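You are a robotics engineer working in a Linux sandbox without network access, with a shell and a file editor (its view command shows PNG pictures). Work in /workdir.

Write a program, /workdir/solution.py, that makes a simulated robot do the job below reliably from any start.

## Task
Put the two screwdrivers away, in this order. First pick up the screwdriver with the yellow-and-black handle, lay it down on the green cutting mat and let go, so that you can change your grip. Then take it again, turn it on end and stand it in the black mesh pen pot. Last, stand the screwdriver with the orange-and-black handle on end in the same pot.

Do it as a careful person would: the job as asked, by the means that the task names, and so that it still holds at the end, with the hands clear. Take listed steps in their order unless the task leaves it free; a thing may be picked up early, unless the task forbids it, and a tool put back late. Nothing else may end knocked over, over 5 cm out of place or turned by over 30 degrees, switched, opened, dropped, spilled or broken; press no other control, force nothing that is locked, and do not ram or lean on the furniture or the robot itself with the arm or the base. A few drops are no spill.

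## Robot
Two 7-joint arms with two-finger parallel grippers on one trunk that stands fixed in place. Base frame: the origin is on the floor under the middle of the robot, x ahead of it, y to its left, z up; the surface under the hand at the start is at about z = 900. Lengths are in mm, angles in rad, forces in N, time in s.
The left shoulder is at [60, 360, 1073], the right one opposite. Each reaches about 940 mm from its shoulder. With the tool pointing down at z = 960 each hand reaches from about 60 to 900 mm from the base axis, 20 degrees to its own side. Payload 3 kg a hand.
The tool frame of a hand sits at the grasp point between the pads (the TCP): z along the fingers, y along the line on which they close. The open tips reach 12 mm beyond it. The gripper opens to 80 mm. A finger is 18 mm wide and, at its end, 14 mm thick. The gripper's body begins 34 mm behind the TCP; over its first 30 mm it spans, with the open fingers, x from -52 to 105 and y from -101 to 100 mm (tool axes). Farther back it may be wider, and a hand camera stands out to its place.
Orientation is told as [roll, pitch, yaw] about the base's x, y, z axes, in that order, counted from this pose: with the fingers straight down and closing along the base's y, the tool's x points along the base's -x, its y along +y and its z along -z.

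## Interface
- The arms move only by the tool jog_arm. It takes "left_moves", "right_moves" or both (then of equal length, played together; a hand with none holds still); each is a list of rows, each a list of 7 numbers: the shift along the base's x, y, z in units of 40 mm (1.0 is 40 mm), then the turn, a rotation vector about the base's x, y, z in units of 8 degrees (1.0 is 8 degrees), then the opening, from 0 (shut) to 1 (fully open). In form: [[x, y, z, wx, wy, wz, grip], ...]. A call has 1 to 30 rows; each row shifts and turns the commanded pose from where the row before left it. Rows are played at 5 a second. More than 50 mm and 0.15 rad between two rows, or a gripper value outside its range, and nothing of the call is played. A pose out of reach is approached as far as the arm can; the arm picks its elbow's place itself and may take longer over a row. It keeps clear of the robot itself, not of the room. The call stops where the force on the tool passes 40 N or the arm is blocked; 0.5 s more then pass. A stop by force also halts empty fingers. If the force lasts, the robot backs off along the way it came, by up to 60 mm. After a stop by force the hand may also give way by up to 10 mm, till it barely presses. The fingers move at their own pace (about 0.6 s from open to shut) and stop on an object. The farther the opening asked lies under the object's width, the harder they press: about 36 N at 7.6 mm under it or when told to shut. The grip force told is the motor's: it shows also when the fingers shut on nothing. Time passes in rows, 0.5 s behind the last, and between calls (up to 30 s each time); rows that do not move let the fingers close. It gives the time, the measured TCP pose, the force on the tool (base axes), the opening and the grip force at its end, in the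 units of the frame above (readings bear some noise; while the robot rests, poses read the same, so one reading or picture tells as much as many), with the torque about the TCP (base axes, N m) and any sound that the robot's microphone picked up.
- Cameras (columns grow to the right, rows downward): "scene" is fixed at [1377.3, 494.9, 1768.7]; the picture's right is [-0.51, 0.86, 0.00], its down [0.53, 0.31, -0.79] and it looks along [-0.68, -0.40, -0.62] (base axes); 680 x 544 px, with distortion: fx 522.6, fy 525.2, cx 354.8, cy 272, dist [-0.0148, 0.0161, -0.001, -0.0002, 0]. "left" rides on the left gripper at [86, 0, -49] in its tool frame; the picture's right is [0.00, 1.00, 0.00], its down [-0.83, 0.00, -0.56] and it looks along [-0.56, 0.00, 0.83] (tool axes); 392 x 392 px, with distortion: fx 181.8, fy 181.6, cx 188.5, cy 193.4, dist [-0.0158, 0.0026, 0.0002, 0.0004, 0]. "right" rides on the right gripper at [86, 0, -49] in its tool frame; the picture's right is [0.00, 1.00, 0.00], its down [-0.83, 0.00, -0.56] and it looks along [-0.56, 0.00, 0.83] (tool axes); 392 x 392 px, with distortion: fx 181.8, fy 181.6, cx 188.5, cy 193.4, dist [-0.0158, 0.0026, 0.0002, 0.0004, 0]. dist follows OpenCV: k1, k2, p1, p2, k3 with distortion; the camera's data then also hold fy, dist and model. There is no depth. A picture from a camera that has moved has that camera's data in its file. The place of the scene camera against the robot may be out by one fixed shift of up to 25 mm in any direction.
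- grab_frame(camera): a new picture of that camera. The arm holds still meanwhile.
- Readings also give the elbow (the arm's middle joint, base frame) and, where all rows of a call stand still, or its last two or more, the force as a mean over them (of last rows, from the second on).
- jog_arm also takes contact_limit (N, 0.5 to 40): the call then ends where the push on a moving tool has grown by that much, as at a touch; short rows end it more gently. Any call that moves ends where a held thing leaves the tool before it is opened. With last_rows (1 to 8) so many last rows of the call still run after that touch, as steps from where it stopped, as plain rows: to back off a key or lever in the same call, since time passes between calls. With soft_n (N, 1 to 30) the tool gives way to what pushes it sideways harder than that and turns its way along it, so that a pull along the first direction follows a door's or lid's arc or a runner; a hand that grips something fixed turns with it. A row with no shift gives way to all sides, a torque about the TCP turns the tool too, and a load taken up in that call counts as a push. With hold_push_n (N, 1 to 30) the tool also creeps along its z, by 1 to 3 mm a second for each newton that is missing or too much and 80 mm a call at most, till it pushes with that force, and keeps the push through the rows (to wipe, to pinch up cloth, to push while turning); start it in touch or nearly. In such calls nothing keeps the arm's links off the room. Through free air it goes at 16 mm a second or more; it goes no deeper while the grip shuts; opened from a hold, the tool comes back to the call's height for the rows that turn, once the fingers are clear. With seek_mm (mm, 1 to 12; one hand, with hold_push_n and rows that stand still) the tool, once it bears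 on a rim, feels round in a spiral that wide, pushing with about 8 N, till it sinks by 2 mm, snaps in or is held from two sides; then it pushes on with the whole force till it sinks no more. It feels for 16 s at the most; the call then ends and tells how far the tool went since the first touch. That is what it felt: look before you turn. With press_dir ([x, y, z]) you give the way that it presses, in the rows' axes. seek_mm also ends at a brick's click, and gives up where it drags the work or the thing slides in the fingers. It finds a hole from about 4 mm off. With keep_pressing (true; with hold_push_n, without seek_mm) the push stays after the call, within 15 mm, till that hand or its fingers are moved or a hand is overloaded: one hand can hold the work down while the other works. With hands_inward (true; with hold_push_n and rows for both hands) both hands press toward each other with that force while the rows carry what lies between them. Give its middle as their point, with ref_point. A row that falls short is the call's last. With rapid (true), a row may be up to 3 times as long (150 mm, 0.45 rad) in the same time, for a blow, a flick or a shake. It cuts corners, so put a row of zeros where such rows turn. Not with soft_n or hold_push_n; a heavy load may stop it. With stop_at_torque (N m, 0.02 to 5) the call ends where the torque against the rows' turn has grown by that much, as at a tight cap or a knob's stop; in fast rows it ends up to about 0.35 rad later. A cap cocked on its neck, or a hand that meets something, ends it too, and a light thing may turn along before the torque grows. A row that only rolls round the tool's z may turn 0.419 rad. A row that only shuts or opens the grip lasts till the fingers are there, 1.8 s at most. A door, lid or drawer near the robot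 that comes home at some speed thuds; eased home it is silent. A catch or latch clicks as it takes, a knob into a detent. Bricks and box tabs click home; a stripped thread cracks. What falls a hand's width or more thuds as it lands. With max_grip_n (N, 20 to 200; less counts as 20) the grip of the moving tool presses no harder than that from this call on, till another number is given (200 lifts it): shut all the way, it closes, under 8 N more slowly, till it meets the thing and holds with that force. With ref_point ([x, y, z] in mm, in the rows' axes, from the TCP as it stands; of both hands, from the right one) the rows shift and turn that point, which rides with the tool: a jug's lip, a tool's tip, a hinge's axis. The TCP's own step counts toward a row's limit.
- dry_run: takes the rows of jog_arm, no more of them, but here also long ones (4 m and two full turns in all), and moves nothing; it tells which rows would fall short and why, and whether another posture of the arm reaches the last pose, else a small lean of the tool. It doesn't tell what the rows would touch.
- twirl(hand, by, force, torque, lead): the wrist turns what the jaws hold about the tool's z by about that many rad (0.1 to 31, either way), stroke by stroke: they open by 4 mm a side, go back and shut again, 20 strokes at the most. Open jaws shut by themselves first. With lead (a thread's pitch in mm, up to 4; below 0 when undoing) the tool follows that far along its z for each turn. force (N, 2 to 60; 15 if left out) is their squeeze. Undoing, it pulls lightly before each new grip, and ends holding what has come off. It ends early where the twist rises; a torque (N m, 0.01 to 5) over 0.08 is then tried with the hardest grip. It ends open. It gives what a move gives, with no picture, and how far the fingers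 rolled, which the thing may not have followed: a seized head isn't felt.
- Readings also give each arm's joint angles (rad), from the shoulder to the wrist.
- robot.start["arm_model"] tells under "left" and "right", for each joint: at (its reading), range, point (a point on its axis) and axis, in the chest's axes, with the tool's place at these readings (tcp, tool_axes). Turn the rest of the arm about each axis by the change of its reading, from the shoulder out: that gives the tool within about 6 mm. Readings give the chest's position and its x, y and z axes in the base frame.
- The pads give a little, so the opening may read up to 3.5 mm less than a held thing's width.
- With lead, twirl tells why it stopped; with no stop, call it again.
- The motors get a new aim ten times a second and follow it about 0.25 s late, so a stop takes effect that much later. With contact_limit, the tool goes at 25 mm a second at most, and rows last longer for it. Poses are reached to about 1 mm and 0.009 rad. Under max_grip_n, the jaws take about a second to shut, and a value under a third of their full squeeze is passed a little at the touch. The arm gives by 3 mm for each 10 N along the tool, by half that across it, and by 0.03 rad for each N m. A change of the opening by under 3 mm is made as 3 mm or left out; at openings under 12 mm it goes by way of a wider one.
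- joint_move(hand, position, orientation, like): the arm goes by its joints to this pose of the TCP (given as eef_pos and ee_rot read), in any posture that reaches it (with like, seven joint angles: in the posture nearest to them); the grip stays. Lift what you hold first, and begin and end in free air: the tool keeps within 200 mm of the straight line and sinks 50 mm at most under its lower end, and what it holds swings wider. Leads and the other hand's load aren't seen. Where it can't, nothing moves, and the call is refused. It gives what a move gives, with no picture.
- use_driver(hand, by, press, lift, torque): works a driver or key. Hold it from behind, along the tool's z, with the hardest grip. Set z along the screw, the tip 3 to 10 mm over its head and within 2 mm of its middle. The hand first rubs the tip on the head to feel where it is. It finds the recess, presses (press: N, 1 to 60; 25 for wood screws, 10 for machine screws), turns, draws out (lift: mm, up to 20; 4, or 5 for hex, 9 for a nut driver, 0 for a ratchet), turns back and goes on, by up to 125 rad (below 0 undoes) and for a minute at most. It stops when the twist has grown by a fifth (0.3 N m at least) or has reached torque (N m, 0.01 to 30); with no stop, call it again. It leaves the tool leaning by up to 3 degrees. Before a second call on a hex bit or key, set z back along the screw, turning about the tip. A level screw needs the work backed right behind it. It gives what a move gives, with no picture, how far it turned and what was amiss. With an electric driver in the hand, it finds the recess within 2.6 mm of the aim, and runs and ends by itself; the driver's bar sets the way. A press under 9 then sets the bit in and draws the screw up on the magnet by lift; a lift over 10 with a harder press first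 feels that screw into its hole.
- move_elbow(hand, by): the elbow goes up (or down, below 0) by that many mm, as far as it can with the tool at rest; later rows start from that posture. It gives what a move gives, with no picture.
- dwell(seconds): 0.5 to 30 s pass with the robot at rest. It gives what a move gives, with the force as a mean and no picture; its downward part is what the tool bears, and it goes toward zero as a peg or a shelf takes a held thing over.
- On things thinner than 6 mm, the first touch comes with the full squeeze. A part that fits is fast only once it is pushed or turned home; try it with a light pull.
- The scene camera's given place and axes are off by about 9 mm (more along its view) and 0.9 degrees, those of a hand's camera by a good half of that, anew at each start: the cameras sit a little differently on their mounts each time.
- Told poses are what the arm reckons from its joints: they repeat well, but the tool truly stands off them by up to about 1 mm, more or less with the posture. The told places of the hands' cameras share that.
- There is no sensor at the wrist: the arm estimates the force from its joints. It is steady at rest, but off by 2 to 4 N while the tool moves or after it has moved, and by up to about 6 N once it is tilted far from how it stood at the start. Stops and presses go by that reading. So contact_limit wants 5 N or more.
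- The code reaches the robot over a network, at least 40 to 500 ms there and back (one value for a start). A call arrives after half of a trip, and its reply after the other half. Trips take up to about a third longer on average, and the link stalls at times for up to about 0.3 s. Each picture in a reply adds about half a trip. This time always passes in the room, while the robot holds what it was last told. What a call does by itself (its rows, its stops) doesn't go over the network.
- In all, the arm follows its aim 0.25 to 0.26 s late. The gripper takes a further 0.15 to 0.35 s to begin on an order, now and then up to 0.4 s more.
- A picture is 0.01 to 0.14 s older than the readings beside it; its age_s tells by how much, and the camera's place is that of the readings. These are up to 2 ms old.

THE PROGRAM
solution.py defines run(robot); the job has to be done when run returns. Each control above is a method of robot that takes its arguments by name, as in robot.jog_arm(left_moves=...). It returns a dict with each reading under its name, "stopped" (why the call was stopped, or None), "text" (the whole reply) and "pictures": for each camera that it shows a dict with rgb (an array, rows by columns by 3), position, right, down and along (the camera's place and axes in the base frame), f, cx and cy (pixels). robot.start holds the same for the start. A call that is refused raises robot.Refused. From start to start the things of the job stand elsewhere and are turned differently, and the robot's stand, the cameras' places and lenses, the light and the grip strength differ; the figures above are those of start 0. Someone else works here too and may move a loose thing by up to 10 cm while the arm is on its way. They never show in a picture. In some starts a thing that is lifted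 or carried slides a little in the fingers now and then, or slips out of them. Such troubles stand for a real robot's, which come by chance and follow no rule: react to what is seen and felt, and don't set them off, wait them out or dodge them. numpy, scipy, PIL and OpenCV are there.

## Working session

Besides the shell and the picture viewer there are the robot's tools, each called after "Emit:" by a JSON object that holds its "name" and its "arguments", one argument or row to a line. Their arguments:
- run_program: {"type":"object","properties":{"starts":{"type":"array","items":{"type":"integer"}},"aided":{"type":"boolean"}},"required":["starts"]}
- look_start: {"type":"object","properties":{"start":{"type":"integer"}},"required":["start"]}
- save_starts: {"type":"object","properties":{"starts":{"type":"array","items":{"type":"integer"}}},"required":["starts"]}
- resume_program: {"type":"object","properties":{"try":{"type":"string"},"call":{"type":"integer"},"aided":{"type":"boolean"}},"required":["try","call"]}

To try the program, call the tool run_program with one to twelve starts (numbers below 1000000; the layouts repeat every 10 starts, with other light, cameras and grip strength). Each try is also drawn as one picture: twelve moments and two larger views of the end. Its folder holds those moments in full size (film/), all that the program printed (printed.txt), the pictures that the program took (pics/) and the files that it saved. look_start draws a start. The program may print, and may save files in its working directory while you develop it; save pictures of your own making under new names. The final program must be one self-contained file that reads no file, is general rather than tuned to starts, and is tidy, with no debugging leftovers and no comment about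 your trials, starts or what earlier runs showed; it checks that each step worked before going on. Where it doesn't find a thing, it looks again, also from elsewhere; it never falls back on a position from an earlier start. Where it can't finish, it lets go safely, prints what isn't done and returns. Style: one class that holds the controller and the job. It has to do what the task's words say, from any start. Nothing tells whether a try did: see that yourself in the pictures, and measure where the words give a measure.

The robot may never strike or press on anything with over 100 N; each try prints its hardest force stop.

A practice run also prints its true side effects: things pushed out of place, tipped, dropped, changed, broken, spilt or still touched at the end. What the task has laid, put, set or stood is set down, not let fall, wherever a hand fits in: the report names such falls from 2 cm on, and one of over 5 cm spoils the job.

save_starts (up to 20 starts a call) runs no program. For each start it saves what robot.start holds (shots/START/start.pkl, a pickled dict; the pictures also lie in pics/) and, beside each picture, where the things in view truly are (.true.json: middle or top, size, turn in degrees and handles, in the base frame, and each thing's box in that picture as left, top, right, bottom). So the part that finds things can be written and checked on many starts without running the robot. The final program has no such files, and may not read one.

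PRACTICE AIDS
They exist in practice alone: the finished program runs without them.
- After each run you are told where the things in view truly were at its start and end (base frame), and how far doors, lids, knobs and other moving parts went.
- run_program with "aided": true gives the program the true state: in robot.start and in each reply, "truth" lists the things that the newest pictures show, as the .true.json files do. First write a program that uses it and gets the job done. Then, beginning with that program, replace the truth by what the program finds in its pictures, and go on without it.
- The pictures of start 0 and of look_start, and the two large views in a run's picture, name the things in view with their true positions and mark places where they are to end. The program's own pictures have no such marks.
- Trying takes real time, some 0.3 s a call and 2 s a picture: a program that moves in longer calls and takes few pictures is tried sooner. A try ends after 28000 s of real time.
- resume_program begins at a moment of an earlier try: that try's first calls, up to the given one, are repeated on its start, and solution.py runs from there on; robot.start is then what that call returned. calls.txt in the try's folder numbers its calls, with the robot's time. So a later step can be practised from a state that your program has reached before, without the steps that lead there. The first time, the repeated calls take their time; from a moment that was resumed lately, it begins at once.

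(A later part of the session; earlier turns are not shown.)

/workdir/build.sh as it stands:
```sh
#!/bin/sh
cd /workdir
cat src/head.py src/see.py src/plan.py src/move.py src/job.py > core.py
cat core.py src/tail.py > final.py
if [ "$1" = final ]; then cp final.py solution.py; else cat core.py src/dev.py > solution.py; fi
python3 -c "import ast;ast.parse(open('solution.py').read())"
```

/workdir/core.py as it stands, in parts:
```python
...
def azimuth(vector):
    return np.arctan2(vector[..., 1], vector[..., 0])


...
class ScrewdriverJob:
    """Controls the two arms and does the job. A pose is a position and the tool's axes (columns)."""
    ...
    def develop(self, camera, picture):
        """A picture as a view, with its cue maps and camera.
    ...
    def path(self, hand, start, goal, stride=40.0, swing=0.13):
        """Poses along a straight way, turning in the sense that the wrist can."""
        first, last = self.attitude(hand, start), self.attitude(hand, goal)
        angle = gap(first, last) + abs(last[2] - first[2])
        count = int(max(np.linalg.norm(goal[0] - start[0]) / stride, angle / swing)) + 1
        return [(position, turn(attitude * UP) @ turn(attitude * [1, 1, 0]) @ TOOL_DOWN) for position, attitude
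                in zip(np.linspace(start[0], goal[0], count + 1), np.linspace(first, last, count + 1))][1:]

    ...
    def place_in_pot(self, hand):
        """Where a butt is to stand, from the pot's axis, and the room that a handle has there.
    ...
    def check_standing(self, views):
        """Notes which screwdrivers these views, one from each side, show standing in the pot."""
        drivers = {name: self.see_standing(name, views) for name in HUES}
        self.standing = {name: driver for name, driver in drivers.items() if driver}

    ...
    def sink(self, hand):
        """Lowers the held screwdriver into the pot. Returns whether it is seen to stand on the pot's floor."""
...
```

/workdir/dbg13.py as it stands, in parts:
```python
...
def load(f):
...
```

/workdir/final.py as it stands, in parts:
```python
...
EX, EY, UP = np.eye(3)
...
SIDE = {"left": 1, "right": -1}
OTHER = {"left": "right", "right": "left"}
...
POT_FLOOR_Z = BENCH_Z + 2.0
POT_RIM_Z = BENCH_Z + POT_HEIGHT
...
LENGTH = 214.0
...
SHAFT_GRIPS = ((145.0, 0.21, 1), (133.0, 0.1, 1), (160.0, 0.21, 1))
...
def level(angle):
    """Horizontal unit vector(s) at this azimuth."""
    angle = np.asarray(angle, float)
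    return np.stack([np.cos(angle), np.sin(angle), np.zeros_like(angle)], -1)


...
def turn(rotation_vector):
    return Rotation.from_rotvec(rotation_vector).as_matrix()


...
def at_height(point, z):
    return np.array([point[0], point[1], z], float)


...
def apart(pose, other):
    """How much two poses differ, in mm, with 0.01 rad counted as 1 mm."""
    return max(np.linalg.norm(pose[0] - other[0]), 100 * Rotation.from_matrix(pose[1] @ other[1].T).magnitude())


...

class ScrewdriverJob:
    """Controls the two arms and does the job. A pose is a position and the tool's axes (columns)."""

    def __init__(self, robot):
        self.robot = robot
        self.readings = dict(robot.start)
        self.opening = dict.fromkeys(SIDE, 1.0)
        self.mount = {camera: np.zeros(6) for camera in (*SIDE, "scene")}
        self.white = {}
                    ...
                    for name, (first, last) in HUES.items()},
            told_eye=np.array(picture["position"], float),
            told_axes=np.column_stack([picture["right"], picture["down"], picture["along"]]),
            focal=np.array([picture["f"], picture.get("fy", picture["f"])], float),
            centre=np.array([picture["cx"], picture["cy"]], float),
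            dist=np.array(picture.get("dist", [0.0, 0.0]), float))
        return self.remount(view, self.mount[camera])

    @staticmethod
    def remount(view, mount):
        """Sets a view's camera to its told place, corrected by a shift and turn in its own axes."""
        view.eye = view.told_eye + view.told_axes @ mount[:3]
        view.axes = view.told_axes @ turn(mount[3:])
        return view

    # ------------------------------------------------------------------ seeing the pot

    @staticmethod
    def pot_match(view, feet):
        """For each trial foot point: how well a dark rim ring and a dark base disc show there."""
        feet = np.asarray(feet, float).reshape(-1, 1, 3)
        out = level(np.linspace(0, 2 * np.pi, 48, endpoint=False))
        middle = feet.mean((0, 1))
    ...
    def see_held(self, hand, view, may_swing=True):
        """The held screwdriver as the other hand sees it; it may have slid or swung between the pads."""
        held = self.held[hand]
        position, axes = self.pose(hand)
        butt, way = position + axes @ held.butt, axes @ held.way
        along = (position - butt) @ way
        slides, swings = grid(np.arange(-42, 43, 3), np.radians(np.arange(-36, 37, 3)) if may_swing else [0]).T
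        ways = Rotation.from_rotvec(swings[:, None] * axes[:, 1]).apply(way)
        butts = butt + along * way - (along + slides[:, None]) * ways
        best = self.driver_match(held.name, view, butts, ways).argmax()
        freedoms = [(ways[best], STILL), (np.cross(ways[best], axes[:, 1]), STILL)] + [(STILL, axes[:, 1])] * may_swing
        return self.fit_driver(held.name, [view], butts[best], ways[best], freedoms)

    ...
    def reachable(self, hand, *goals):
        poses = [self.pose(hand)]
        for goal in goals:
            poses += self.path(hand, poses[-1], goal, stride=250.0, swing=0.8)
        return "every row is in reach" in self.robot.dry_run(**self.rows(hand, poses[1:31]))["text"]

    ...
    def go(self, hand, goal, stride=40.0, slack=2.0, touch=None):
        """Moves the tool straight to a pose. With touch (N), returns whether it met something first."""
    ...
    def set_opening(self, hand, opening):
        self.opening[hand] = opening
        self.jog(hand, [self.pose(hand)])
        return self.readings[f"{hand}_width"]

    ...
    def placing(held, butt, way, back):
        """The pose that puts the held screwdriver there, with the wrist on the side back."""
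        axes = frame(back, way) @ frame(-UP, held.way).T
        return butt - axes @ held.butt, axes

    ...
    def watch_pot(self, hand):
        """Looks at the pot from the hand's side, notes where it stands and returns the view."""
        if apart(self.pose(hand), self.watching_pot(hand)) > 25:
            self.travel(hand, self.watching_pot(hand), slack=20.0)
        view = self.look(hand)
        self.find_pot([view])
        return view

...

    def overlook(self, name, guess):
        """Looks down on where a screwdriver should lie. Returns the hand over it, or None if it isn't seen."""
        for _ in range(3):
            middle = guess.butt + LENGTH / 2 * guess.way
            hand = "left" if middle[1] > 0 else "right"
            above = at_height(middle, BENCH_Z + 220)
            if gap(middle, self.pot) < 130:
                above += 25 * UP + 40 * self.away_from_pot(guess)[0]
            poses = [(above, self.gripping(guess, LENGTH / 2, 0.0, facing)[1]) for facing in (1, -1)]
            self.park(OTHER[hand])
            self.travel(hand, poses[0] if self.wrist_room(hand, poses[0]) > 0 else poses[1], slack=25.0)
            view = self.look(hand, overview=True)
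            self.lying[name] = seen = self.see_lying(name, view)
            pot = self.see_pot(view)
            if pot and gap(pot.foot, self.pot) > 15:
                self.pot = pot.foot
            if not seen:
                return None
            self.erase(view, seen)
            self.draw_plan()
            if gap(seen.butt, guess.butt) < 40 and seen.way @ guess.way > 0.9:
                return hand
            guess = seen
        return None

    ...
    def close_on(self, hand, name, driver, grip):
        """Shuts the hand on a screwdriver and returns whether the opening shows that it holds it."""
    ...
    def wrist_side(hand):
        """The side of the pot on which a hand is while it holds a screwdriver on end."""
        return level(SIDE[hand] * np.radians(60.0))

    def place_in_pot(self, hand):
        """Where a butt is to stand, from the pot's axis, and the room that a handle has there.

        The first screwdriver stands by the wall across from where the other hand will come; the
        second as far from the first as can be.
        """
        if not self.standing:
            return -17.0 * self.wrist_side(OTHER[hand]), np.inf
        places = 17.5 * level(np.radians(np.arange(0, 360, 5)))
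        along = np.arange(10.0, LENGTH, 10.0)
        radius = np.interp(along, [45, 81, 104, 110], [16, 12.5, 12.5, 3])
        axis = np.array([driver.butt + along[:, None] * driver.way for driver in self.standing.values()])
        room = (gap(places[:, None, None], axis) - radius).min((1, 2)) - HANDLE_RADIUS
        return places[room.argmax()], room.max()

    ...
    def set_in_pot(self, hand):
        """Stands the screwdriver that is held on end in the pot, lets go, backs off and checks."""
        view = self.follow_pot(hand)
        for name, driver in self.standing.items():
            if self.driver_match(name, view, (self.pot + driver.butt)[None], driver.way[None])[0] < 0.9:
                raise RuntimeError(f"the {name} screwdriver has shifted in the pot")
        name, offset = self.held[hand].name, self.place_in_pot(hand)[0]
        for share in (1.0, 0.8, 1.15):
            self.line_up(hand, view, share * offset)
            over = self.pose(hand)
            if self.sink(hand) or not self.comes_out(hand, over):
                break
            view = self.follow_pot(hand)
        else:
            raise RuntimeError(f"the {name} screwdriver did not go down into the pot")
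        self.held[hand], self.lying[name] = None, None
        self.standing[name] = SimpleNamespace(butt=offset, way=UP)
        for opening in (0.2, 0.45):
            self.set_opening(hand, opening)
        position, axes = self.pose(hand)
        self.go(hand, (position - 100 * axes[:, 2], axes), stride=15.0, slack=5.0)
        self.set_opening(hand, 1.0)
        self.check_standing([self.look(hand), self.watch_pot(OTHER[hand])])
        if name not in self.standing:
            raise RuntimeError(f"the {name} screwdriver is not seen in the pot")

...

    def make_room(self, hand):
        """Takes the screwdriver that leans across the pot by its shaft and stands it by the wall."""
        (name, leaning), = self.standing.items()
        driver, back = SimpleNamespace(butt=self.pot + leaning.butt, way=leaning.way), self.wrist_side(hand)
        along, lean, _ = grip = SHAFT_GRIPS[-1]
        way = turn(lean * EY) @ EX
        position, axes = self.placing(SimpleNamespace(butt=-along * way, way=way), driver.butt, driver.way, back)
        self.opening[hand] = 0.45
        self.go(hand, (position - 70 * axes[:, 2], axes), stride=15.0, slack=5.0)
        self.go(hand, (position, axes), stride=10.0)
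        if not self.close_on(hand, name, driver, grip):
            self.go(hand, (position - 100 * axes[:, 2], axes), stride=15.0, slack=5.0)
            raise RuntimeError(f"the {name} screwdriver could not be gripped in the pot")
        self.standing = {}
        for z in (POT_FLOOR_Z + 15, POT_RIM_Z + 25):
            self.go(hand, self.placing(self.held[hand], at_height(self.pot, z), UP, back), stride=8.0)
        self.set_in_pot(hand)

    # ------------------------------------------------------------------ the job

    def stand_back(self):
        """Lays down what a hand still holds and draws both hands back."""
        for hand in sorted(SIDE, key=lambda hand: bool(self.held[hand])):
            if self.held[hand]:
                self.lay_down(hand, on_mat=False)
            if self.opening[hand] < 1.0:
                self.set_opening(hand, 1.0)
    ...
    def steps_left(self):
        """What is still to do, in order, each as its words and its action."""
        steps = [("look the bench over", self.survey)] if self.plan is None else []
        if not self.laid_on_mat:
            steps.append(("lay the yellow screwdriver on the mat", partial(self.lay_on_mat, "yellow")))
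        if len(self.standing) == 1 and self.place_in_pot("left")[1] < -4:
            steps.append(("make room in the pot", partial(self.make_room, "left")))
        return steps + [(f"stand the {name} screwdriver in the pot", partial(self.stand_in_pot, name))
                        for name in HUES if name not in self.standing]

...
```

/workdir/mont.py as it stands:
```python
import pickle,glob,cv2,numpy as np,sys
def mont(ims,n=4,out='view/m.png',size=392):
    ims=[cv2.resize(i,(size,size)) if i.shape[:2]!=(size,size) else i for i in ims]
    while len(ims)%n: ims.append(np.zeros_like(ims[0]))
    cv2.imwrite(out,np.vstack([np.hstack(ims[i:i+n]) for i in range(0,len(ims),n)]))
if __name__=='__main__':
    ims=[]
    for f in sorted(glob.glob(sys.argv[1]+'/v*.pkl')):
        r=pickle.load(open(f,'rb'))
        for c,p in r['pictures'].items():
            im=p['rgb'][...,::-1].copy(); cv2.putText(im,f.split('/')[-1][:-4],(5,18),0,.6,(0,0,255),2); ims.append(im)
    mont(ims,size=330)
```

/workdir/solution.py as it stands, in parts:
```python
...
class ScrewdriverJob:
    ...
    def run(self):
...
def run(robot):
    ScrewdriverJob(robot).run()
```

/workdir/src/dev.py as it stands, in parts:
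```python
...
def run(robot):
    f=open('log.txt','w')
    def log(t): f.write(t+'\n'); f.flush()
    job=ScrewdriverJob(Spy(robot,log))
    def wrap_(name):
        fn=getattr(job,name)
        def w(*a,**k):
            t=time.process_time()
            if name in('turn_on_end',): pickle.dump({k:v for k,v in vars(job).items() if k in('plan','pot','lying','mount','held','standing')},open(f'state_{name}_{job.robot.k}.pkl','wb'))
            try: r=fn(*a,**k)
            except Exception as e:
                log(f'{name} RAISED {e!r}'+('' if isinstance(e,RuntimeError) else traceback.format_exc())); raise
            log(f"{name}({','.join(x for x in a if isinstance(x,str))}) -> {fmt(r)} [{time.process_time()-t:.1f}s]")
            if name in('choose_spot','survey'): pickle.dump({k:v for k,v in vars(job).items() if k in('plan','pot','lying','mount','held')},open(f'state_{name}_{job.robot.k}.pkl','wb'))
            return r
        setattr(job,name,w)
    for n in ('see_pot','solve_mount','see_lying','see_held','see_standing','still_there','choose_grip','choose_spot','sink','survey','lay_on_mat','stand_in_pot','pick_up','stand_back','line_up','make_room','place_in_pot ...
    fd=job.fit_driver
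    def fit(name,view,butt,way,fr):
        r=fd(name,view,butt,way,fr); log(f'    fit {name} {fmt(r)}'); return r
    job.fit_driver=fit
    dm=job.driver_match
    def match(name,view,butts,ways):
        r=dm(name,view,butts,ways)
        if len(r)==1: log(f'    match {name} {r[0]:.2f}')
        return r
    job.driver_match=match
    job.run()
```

View /workdir/runs/022_start9454/film.png

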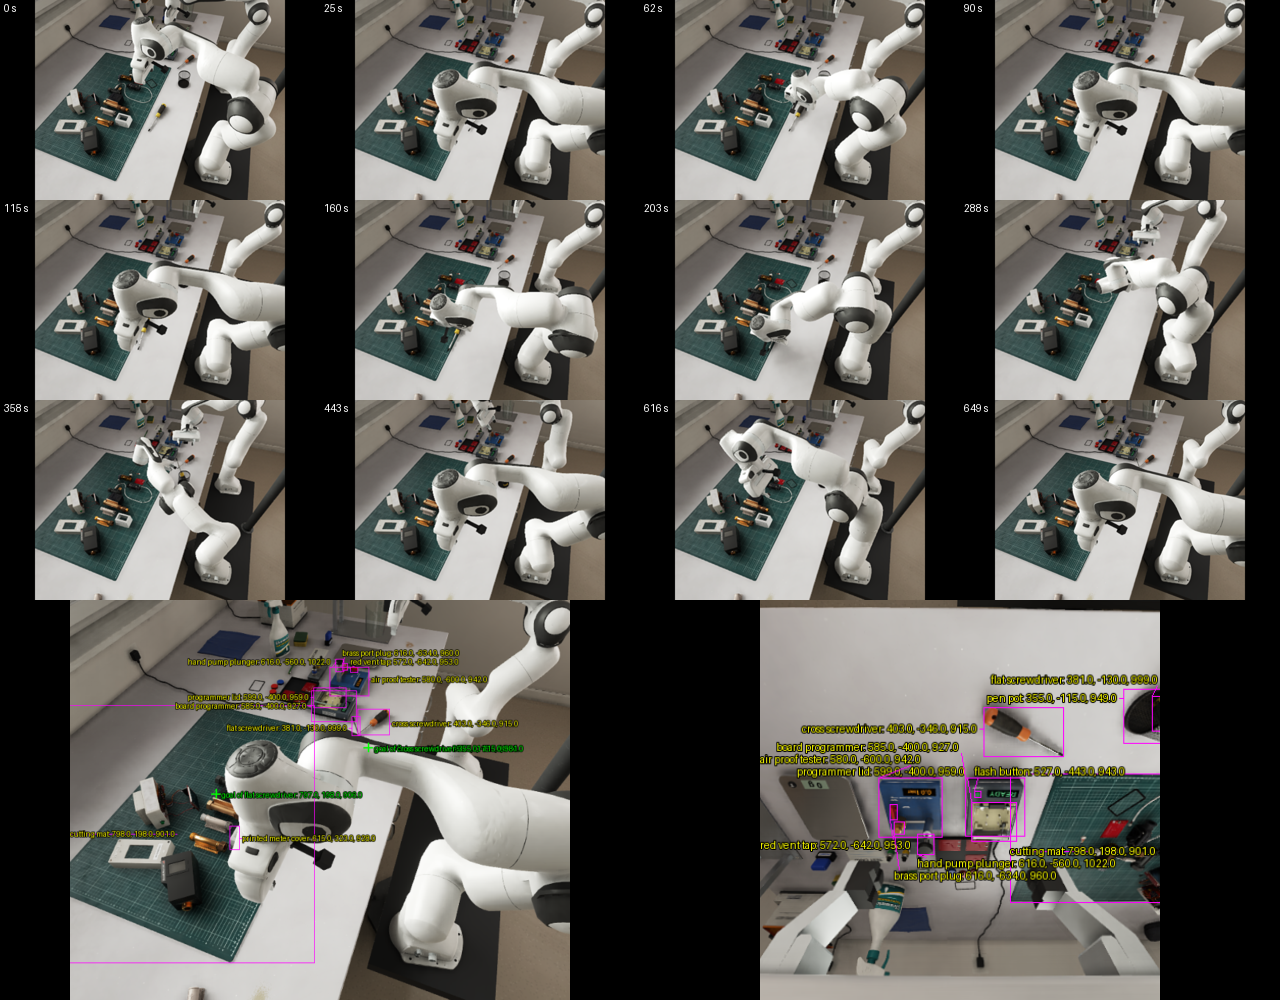

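```bash
cd /workdir && cat > dbg20.py <<'EOF'
import cv2,json,numpy as np
from mont import mont
from core import *
from PIL import Image
d='runs/022_start9454/pics/'
ims=[]
for n in ('200_right','202_right','208_left','209_right','241_left','244_right'):
    im=cv2.imread(d+n+'.png')[40:300,66:326].copy(); im=cv2.resize(im,(330,330)); cv2.putText(im,n,(5,18),0,.6,(0,0,255),2); ims.append(im)
mont(ims,n=3,size=330)
job=ScrewdriverJob(SimpleNamespace(start={})); job.pot=np.array([355.,-115,900])
def V(n):
    p=json.load(open(d+n+'.json')); p['rgb']=np.array(Image.open(d+n+'.png').convert('RGB')); return job.develop(n[4:],p)
V('000_left');V('000_right')
for a,b in (('208_left','209_right'),('241_left','244_right'),('403_left','406_right')):
    job.check_standing([V(a),V(b)])
    for k,s in job.standing.items(): print(a,k,np.round(s.butt),np.round(s.way,2),round(s.match,2),job.place_in_pot('left'))
EOF
python3 dbg20.py; sed -n 158,175p runs/022_start9454/calls.txt | tr '\n' ';'
```

```text
208_left yellow [-23.  10.   5.] [ 0.45 -0.18  0.87] 0.82 (array([ -1.5252255 , -17.43340722,   0.        ]), np.float64(-12.325562132125288))
241_left yellow [-22.  10.   4.] [ 0.44 -0.18  0.88] 0.77 (array([ -5.98535251, -16.44462086,   0.        ]), np.float64(-12.393925429253802))
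403_left yellow [-21.  10.   4.] [ 0.44 -0.17  0.88] 0.78 (array([ -5.98535251, -16.44462086,   0.        ]), np.float64(-12.252460789558462))
158 256.7 s jog_arm;159 258.8 s jog_arm;160 263.6 s jog_arm;161 264.5 s jog_arm;162 267.9 s jog_arm;163 272.8 s jog_arm;164 272.9 s grab_frame;165 275.2 s jog_arm;166 276.1 s jog_arm;167 276.2 s grab_frame;168 283.1 s jog_arm;169 283.3 s grab_frame;170 284.7 s jog_arm;171 286.0 s jog_arm;172 288.1 s jog_arm;173 289.9 s jog_arm;174 290.1 s grab_frame;175 290.4 s grab_frame;
```

View /workdir/view/m.png

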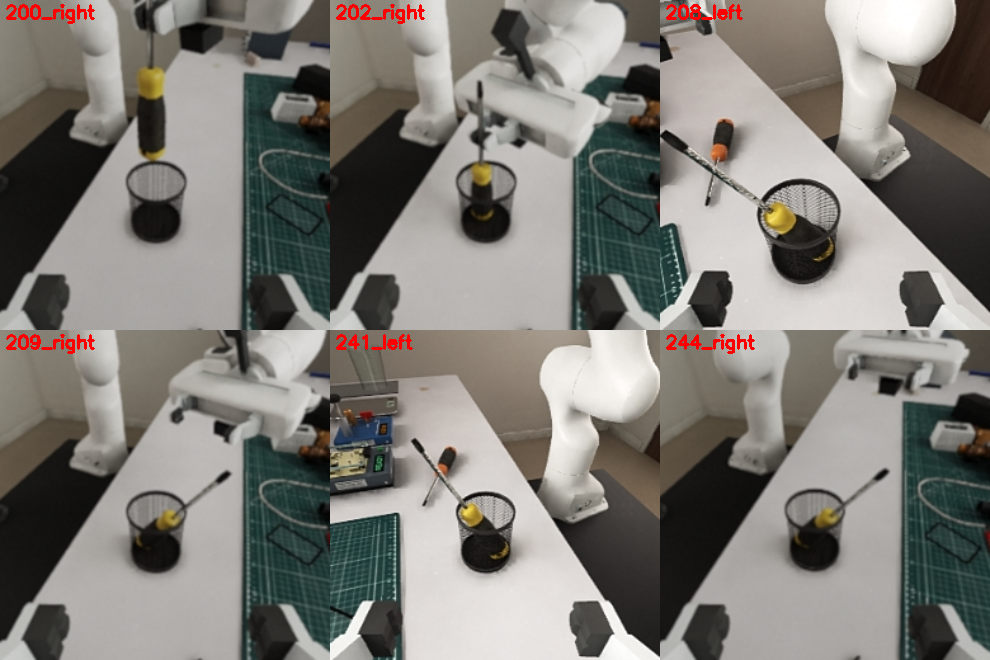

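```bash
cd /workdir && cat > dbg21.py <<'EOF'
import glob,re,numpy as np
for f in sorted(glob.glob('runs/0[012]*/log.txt')):
    if f<'runs/010': continue
    L=open(f).read().split('\n')
    for i,l in enumerate(L):
        if l.startswith('sink(left) -> True'):
            jogs=[x for x in L[max(0,i-14):i] if x.startswith('  jog') and ' left ' in x and (' 6.0 ' in x or ' 9.0 ' in x)]
            if not jogs: continue
            F=re.search(r'F (\[.*?\])',jogs[-1]).group(1); z=re.search(r'at (\[.*?\])',jogs[-1]).group(1)
            aft=[x for x in L[i:i+8] if x.startswith('  jog')][:2]
            p0=np.array(eval(z)); p1=np.array(eval(re.search(r'at (\[.*?\])',aft[0]).group(1))); F1=re.search(r'F (\[.*?\])',aft[0]).group(1)
            pic=[x for x in L[i:i+12] if x.startswith('PIC')]
            m=re.search(r'yellow centre (\[.*?\]).*pot (\[.*?\])',pic[0]) if pic else None
            if not m: continue
            d=np.array(eval(m.group(1)))-np.array(eval(m.group(2)))
            print(f[5:-8],len(jogs),'F',F,'->',F1,'move',np.round(p1-p0,1),'w',re.search(r' w (\S+)',aft[0]).group(1),'out',d[:2],d[2]+49)
EOF
python3 dbg21.py
```

```text
010_start0 1 F [1.7, -0.9, 0.7] -> [1.9, -0.9, 0.5] move [0. 0. 0.] w 16.2 out [-8. 19.] 110.0
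010_start2 1 F [0.4, -0.2, 0.6] -> [0.3, -0.1, 0.0] move [0.  0.1 0. ] w 16.4 out [-8. 17.] 110.0
010_start3 1 F [0.6, -4.0, -1.4] -> [0.5, -3.9, -2.0] move [0.  0.1 0. ] w 15.4 out [-11.   8.] 110.0
010_start8 1 F [-2.4, -0.9, 4.9] -> [-1.1, -1.0, 3.0] move [ 0.3  1.  -0.1] w 16.4 out [-9. 17.] 110.0
011_start11 1 F [-3.1, 1.2, 0.7] -> [-3.2, 1.1, -0.2] move [0. 0. 0.] w 16.3 out [-10.  10.] 110.0
011_start15 1 F [0.5, -2.3, 1.5] -> [0.5, -2.1, 0.9] move [ 0.  -0.1  0. ] w 16.4 out [-7. 16.] 110.0
011_start16 1 F [2.4, -0.4, 1.2] -> [2.3, -0.1, 0.8] move [ 0.   0.  -0.1] w 16.3 out [-11.  10.] 110.0
011_start17 1 F [0.4, 0.1, 0.1] -> [0.3, 0.1, 0.0] move [0. 0. 0.] w 16.1 out [-6. 17.] 110.0
011_start19 1 F [0.6, -0.9, 3.9] -> [0.6, -0.7, 3.1] move [-0.1  0.   0. ] w 16.1 out [-7. 18.] 110.0
011_start21 1 F [-1.6, -1.3, -0.5] -> [-1.6, -1.4, -1.1] move [-1.2 -0.5  0. ] w 15.9 out [-5. 17.] 110.0
011_start24 1 F [0.4, -2.5, 1.0] -> [0.3, -2.5, 0.2] move [0. 0. 0.] w 16.2 out [-12.   9.] 110.0
012_start10 1 F [-4.1, 2.9, 1.5] -> [-4.0, 3.2, 1.0] move [ 0.   0.  -0.1] w 16.1 out [-8. 17.] 110.0
012_start12 1 F [-1.6, -1.0, 5.0] -> [-0.6, -0.8, 3.4] move [-0.9  0.7  0.1] w 16.4 out [-9. 18.] 110.0
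012_start13 1 F [-0.2, 0.5, 1.2] -> [-0.1, 0.7, 0.8] move [0. 0. 0.] w 16.6 out [-6. 15.] 110.0
012_start14 1 F [1.5, -2.0, 4.6] -> [1.6, -1.9, 4.1] move [ 0.   0.  -0.1] w 15.8 out [-12.  12.] 110.0
012_start18 1 F [-4.0, -1.4, 0.2] -> [-4.3, -0.9, -1.1] move [-0.3  1.   0. ] w 16.3 out [-8. 16.] 110.0
012_start25 1 F [-2.2, -3.2, 1.7] -> [-2.4, -3.4, 1.1] move [0. 0. 0.] w 16.2 out [-7. 17.] 110.0
012_start27 1 F [-1.7, -3.0, 1.8] -> [-1.8, -2.9, 1.2] move [0. 0. 0.] w 16.2 out [-9. 16.] 110.0
012_start34 1 F [0.7, 0.2, 1.6] -> [1.0, 0.4, 1.3] move [0.1 0.  0. ] w 16.4 out [-6. 17.] 110.0
013_start18 1 F [-1.5, -2.5, 1.7] -> [-1.8, -2.2, 1.0] move [-0.1  0.  -0.1] w 16.3 out [1. 5.] 110.0
013_start18 1 F [-4.1, -3.6, -1.1] -> [-3.8, -3.7, -1.9] move [ 0.1  0.1 -0.1] w 16.3 out [-8. 17.] 110.0
013_start3 1 F [2.1, -5.6, 0.6] -> [1.8, -5.6, 0.4] move [ 0.   0.  -0.1] w 16.2 out [-4. -3.] 110.0
013_start3 1 F [2.2, -4.2, -0.8] -> [2.3, -4.2, -0.9] move [ 0.   0.  -0.1] w 15.7 out [-10.  10.] 110.0
013_start5 1 F [-4.6, -1.3, 1.1] -> [-4.7, -1.1, 0.8] move [-0.1  0.   0. ] w 16.3 out [1. 5.] 110.0
013_start5 1 F [-4.0, -0.8, 0.1] -> [-4.0, -1.0, 0.3] move [-0.9 -0.3 -0.1] w 15.5 out [-8. 16.] 110.0
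017_start432 1 F [-0.7, -1.5, 3.6] -> [0.4, -1.0, 3.2] move [0.7 1.  0. ] w 16.2 out [-7. 17.] 110.0
018_start10 1 F [-4.4, 2.3, 1.3] -> [-4.3, 2.7, 0.6] move [0. 0. 0.] w 16.1 out [-8. 16.] 110.0
018_start13 1 F [-0.9, -0.3, 2.3] -> [-0.9, -0.2, 2.2] move [0. 0. 0.] w 16.4 out [-7. 15.] 110.0
018_start27 1 F [-3.3, -1.9, 1.1] -> [-3.2, -1.5, 0.6] move [0.  0.1 0. ] w 16.2 out [-6. 15.] 110.0
019_start16 1 F [4.7, -1.1, 0.0] -> [4.7, -1.1, 0.1] move [ 0.  -0.1  0. ] w 16.2 out [-8. 16.] 110.0
019_start27 1 F [-4.1, -3.2, 0.8] -> [-4.0, -3.1, 0.5] move [ 0.  -0.1 -0.1] w 16.2 out [-7. 14.] 110.0
020_start16 1 F [1.7, -1.4, 0.4] -> [1.6, -1.3, 0.6] move [0. 0. 0.] w 16.3 out [-12.  11.] 110.0
020_start27 1 F [-2.6, -2.5, 1.0] -> [-2.5, -2.4, 0.8] move [0.1 0.  0. ] w 16.2 out [-7. 14.] 110.0
```

```bash
cd /workdir && cat > dbg22.py <<'EOF'
import json,glob,os,sys,numpy as np
from core import *
from PIL import Image
POT={0:(391,-111),1:(365,93),2:(448,80),3:(472,27),4:(355,-115),5:(475,-101),6:(438,-86),7:(424,-36),8:(371,-73),9:(468,-93)}
for d in sorted(sum((glob.glob(g) for g in sys.argv[1:]),[])):
    s=int(d.split('start')[1])
    job=ScrewdriverJob(SimpleNamespace(start={})); job.pot=np.array([*POT[s%10],900.])
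    fs=sorted(f for f in glob.glob(d+'/pics/*.png') if 'scene' not in f)
    def V(f):
        p=json.load(open(f[:-4]+'.json')); p['rgb']=np.array(Image.open(f).convert('RGB')); return job.develop(f.split('_')[-1][:-4],p)
    V(fs[0]);V(fs[1]); out=[]
    for a,b in zip(fs,fs[1:]):
        na,nb=(int(os.path.basename(x)[:3]) for x in (a,b))
        if 'left' in a and 'right' in b and nb==na+1 and na>30:
            job.check_standing([V(a),V(b)])
            y=job.standing.get('yellow')
            if y: out.append(f"{na}: lean {np.degrees(np.arccos(y.way[2])):.0f} to {np.degrees(azimuth(y.way)):.0f} room {job.place_in_pot('left')[1]:.0f}")
    print(d[5:],' | '.join(out))
EOF
python3 dbg22.py 'runs/014_*' 'runs/015_*' 'runs/021_*' 'runs/022_*'
```

```text
014_start100 86: lean 1 to -62 room 9
014_start101 207: lean 1 to -90 room 1
014_start102 106: lean 1 to 106 room 1
014_start103 87: lean 1 to -166 room 1
014_start104 102: lean 1 to -103 room 3
014_start105 176: lean 3 to -84 room 2
014_start106 112: lean 2 to -107 room 0
014_start107 137: lean 1 to 138 room -1
014_start108 86: lean 0 to -43 room 1
014_start109 106: lean 2 to 112 room 2
015_start1098 
015_start1209 101: lean 3 to 52 room 1
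015_start210 217: lean 3 to -174 room 4
015_start321 222: lean 2 to 156 room -3
015_start432 115: lean 3 to 144 room 3
015_start543 175: lean 2 to -101 room -2
015_start654 92: lean 3 to -77 room 4
015_start765 92: lean 2 to 65 room 3
015_start876 92: lean 2 to 145 room -1
015_start987 135: lean 2 to 100 room 0
021_start300 93: lean 3 to -128 room 2
021_start301 93: lean 6 to 130 room -5
021_start302 153: lean 5 to 144 room -2
021_start303 84: lean 1 to -177 room -2
021_start304 122: lean 2 to 104 room -1
021_start305 97: lean 1 to -122 room 1
021_start306 108: lean 2 to -45 room 5
021_start307 86: lean 1 to 130 room 7
021_start308 89: lean 0 to 79 room 1
021_start309 89: lean 1 to 159 room 3
022_start10565 
022_start11676 89: lean 2 to 17 room -0
022_start12787 108: lean 1 to 130 room -4
022_start13898 94: lean 3 to -112 room 4
022_start14909 104: lean 1 to 119 room 8
022_start5010 108: lean 3 to 151 room 0
022_start6121 
022_start7232 92: lean 2 to -150 room 6
022_start8343 86: lean 1 to -98 room 2
022_start9454 208: lean 29 to -22 room -12
```

```bash
cd /workdir && cat > dbg23.py <<'EOF'
import cv2,json,glob,os,numpy as np
from mont import mont
ims=[]
for d in ('022_start10565','022_start6121','021_start304'):
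    fs=sorted(f for f in glob.glob(f'runs/{d}/pics/*.png') if 'scene' not in f)
    print(d,' '.join(os.path.basename(f)[:5] for f in fs[12:]))
    k=0
    for i,(a,b) in enumerate(zip(fs,fs[1:])):
        pa,pb=(json.load(open(x[:-4]+'.json')) for x in (a,b))
        if 'left' in a and 'right' in b and int(os.path.basename(a)[:3])>60 and pa['position'][2]<1200 and pa['along'][2]>-0.75 and pb['position'][2]<1230 and k<2:
            k+=1
            for f in (a,b):
                im=cv2.resize(cv2.imread(f)[60:300,76:316],(250,250)); cv2.putText(im,d[9:]+' '+os.path.basename(f)[:5],(5,18),0,.6,(0,0,255),2); ims.append(im)
mont(ims,n=4,size=250)
EOF
python3 dbg23.py
```

```text
022_start10565 042_l 057_l 058_l 062_l 072_l 074_l 078_l 082_l 094_l 098_r 100_l 103_r 107_r 109_r 114_r 117_r 139_l 142_r 145_l 147_r 151_r 153_r 157_r 160_r 170_l 172_l 174_l 176_l 182_r 183_l 190_r 193_r 196_r 209_l 215_l 217_l 222_l 224_l 226_l 229_l 231_l 236_r 237_l
022_start6121 043_l 059_l 060_l 064_l 068_l 086_r 090_r 093_r 099_r 101_r 103_r 106_r 109_r 114_l 116_r 123_r 130_r 133_r 148_r 152_r 155_r 166_l 169_l 171_l 174_l 179_r 180_l
021_start304 039_l 044_l 047_l 050_l 054_l 068_l 069_l 073_l 076_l 088_r 093_r 099_r 105_r 107_r 109_r 114_r 116_r 122_l 123_r 131_r 137_r 141_r 151_l 154_r 158_l 161_r 168_r 175_r 178_r 188_l 191_r 195_l 198_r 205_r 212_r 215_r 225_l 228_r 232_l 235_r 242_r 246_r 252_r 256_r 267_l 274_l 277_l 279_l 284_r 285_l
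```

View /workdir/view/m.png

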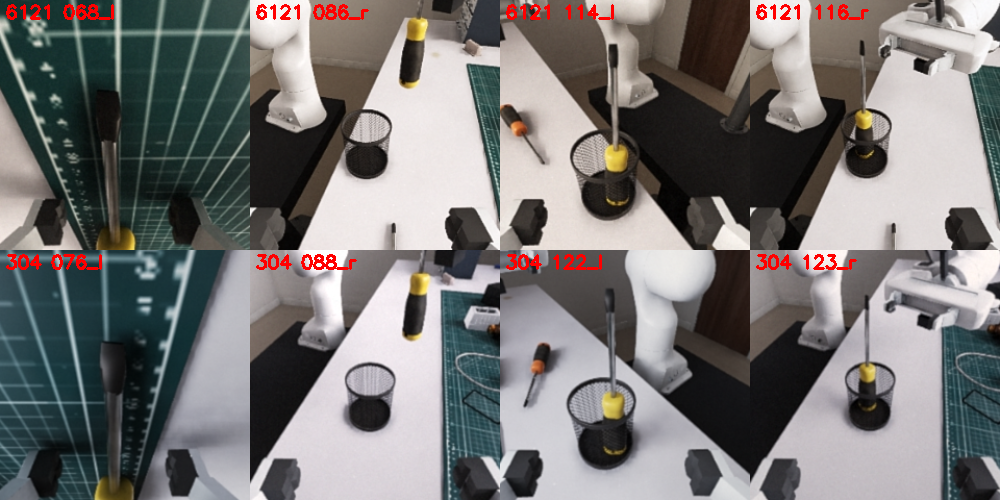

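```bash
cd /workdir && cat harness_resume.py; rm -rf src_bak5; cp -r src src_bak5; cat > patch21.py <<'EOF'
def sub(path, old, new):
    s=open(path).read()
    assert s.count(old)==1, (path, old[:60], s.count(old))
    open(path,'w').write(s.replace(old,new))
J='src/job.py'
sub(J,'''    def overlook(self, name, guess):
''','''    @staticmethod
    def hand_for(driver):
        """The hand on whose side a screwdriver lies."""
        return "left" if (driver.butt + LENGTH / 2 * driver.way)[1] > 0 else "right"

    def overlook(self, name, guess):
''')
sub(J,'''            middle = guess.butt + LENGTH / 2 * guess.way
            hand = "left" if middle[1] > 0 else "right"
''','''            hand, middle = self.hand_for(guess), guess.butt + LENGTH / 2 * guess.way
''')
sub(J,'''    def place_in_pot(self, hand):
        """Where a butt is to stand, from the pot's axis, and the room that a handle has there.

        The first screwdriver stands by the wall across from where the other hand will come; the
        second as far from the first as can be.
        """
        if not self.standing:
            return -17.0 * self.wrist_side(OTHER[hand]), np.inf
''','''    def place_in_pot(self):
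        """Where a butt is to stand, from the pot's axis, and the room that a handle has there.

        The first screwdriver stands by the wall across from where the hand with the second will
        come; the second as far from the first as can be.
        """
        if not self.standing:
            second = self.lying["orange"]
            return -17.0 * self.wrist_side(self.hand_for(second) if second else "right"), np.inf
''')
sub(J,"self.place_in_pot(hand)[0]","self.place_in_pot()[0]")
sub(J,'''self.place_in_pot("left")[1] < -4:
            steps.append(("make room in the pot", partial(self.make_room, "left")))''','''self.place_in_pot()[1] < -4:
            steps.append(("make room in the pot", self.make_room))''')
s=open(J).read()
a=s.index('    def make_room(self'); b=s.index('    # ------------------------------------------------------------------ the job')
s=s[:a]+'''    def choose_side(self, driver):
        """The hand and the side from which to take a screwdriver that leans in the pot, and the pose for it.

        It is best taken from behind its lean, where the hand need not roll or dip.
        """
        along, lean, _ = SHAFT_GRIPS[-1]
        way = turn(lean * EY) @ EX
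        held = SimpleNamespace(butt=-along * way, way=way)
        sides = [(hand, level(SIDE[hand] * np.radians(bearing))) for hand in SIDE for bearing in (30, 60, 90, 120)]
        sides.sort(key=lambda side: side[1] @ (driver.way - 0.5 * self.wrist_side(side[0])))
        for hand, back in sides:
            pose = self.placing(held, driver.butt, driver.way, back)
            upright = [self.placing(held, at_height(self.pot, z), UP, back) for z in (POT_FLOOR_Z, POT_RIM_Z + 25)]
            if (back @ driver.way < 0.15 and all(apart(pose, tried) > 10 for tried in self.failed_grips)
                    and self.reachable(hand, backed_off(pose, 70), pose, *upright)):
                return hand, back, pose
        self.failed_grips.clear()
        raise RuntimeError("no hand reaches the screwdriver in the pot")

    def make_room(self):
        """Takes the screwdriver that is in the way in the pot by its shaft and stands it by the wall."""
        self.check_standing([self.watch_pot(hand) for hand in SIDE])
        if len(self.standing) != 1:
            return
        (name, leaning), = self.standing.items()
        driver = SimpleNamespace(butt=self.pot + leaning.butt, way=leaning.way)
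        hand, back, pose = self.choose_side(driver)
        self.failed_grips.append(pose)
        self.opening[hand] = 0.45
        self.go(hand, backed_off(pose, 70), stride=15.0, slack=5.0)
        self.go(hand, pose, stride=10.0)
        if not self.close_on(hand, name, driver, SHAFT_GRIPS[-1]):
            self.go(hand, backed_off(pose, 100), stride=15.0, slack=5.0)
            raise RuntimeError(f"the {name} screwdriver could not be gripped in the pot")
        self.failed_grips.pop()
        self.standing = {}
        for z in (POT_FLOOR_Z + 15, POT_RIM_Z + 25):
            self.go(hand, self.placing(self.held[hand], at_height(self.pot, z), UP, back), stride=8.0)
        self.set_in_pot(hand)

'''+s[b:]
open(J,'w').write(s)
sub(J,'''        position, axes = self.pose(hand)
        self.go(hand, (position - 100 * axes[:, 2], axes), stride=15.0, slack=5.0)
        self.set_opening(hand, 1.0)
''','''        self.go(hand, backed_off(self.pose(hand), 100), stride=15.0, slack=5.0)
        self.set_opening(hand, 1.0)
''')
sub('src/head.py','''class ScrewdriverJob:''','''def backed_off(pose, distance):
    """A pose drawn back along the fingers."""
    return pose[0] - distance * pose[1][:, 2], pose[1]


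class ScrewdriverJob:''')
sub('src/dev.py',"'make_room',","'make_room','choose_side',")
EOF
python3 patch21.py && ./build.sh && awk 'length>120' final.py
```

```text
s=open('/workdir/solution.py').read()
assert s.endswith("    job.run()\n")
s=s[:-len("    job.run()\n")]+'''
    job.robot.start=dict(robot.start); job.robot.start['pictures']={h:robot.grab_frame(camera=h)['pictures'][h] for h in SIDE}
    job.laid_on_mat=True; job.standing={'yellow':SimpleNamespace(butt=np.array([-8.,15.,0.]),way=UP)}
    job.run()
'''
open('/workdir/solution.py','w').write(s)
```

```bash
cd /workdir && cat > harness_resume2.py <<'EOF'
s=open('/workdir/solution.py').read()
assert s.endswith("    job.run()\n")
s=s[:-len("    job.run()\n")]+'''
    job.robot.start=dict(robot.start); job.robot.start['pictures']={h:robot.grab_frame(camera=h)['pictures'][h] for h in SIDE}
    job.robot.start['left_joint angles']=[0.173,-0.185,0.115,1.73,0.021,1.595,0.284]; job.robot.start['right_joint angles']=[0.136,-0.222,0.136,1.714,0.03,1.646,0.269]
    job.laid_on_mat=True; job.standing={'yellow':SimpleNamespace(butt=np.zeros(3),way=UP)}
    job.run()
'''
open('/workdir/solution.py','w').write(s)
EOF
python3 harness_resume2.py
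```

```text
(no output)
```

Emit:
{"name": "resume_program", "arguments": {
  "try": "022_start9454",
  "call": 175,
  "aided": true
}}

```text
start 9454: the program ran to its end; ended at 541 s after 229 calls; force stops 0; side effects: none; picture: runs/023_start9454/film.png
truly, at the start (base frame, mm): flat screwdriver middle [433.0, 226.0, 915.0], turned 83.0 degrees; cutting mat middle [798.0, 198.0, 901.0], turned -90.0 degrees; pen pot middle [355.0, -115.0, 949.0], turned 101.0 degrees; cross screwdriver middle [403.0, -346.0, 915.0], turned 65.0 degrees; printed meter cover middle [615.0, 323.0, 928.0], turned 2.0 degrees; brass check valve middle [655.0, 250.0, 925.0], turned 96.0 degrees; programmer lid middle [599.0, -400.0, 959.0], turned to -0.0 degrees (shut 0.0, open 105.0); flash button middle [527.0, -443.0, 943.0], slid to -0.0 (shut 0.0, open 2.0); white probe lead middle [644.0, 86.0, 905.0]; board programmer middle [585.0, -400.0, 927.0], turned -90.0 degrees; flow meter middle [738.0, 216.0, 932.0], turned 62.0 degrees; brass union nut middle [675.0, 368.0, 926.0], turned to -0.0 degrees (shut 0.0, open 360.0); grey printed turbine body middle [681.0, 42.0, 921.0], turned 97.0 degrees; hand pump plunger middle [616.0, -560.0, 1022.0], slid to -0.0 (shut 0.0, open 35.0); display lens middle [578.0, -38.0, 904.0], turned 145.0 degrees; white printed meter body middle [743.0, 294.0, 921.0], turned 44.0 degrees
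truly, at the end (base frame, mm): flat screwdriver middle [353.0, -96.0, 1010.0], turned 65.0 degrees; cutting mat middle [798.0, 198.0, 901.0], turned -90.0 degrees; pen pot middle [356.0, -115.0, 949.0], turned 100.0 degrees; cross screwdriver middle [403.0, -346.0, 915.0], turned 65.0 degrees; programmer lid middle [599.0, -400.0, 959.0], turned to -0.0 degrees (shut 0.0, open 105.0); board programmer middle [585.0, -400.0, 927.0], turned -90.0 degrees; hand pump plunger middle [616.0, -560.0, 1022.0], slid to -0.0 (shut 0.0, open 35.0); display lens middle [578.0, -38.0, 904.0], turned 145.0 degrees; air proof tester middle [580.0, -600.0, 942.0], turned -90.0 degrees; red vent tap middle [572.0, -642.0, 953.0], turned to 90.0 degrees (shut 0.0, open 90.0); circuit board middle [744.0, -421.0, 905.0], turned -91.0 degrees; brass port plug middle [616.0, -634.0, 960.0], turned -90.0 degrees; probe lead plug middle [649.0, 15.0, 905.0], turned 176.0 degrees; four-pin plug middle [717.0, -99.0, 905.0], turned 20.0 degrees; circuit board middle [671.0, -25.0, 906.0], turned 0.0 degrees; white probe lead middle [644.0, 86.0, 905.0]
truly, parts that move: programmer lid turns from 0 (shut) to 105 (open) degrees: -0 at the start, -0 to -0 on the way, -0 at the end; flash button slides from 0 (shut) to 2 (open) mm: -0 at the start, -0 to -0 on the way, -0 at the end; brass union nut turns from 0 (shut) to 360 (open) degrees: -0 at the start, -0 to -0 on the way, -0 at the end; hand pump plunger slides from 0 (shut) to 35 (open) mm: -0 at the start, -0 to -0 on the way, -0 at the end; red vent tap turns from 0 (shut) to 90 (open) degrees: 90 at the start, 90 to 90 on the way, 90 at the end
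Setback: the left arm cannot reach [ 349.  -92. 1182.].
Setback: the right arm cannot reach [ 380. -500. 1250.].
Setback: the right arm cannot reach [ 380. -500. 1250.].
Setback: the right arm cannot reach [ 380. -500. 1250.].
Setback: the right arm cannot reach [ 380. -500. 1250.].
Setback: the right arm cannot reach [ 380. -500. 1250.].
Not done: stand the yellow screwdriver in the pot; stand the orange screwdriver in the pot.
```

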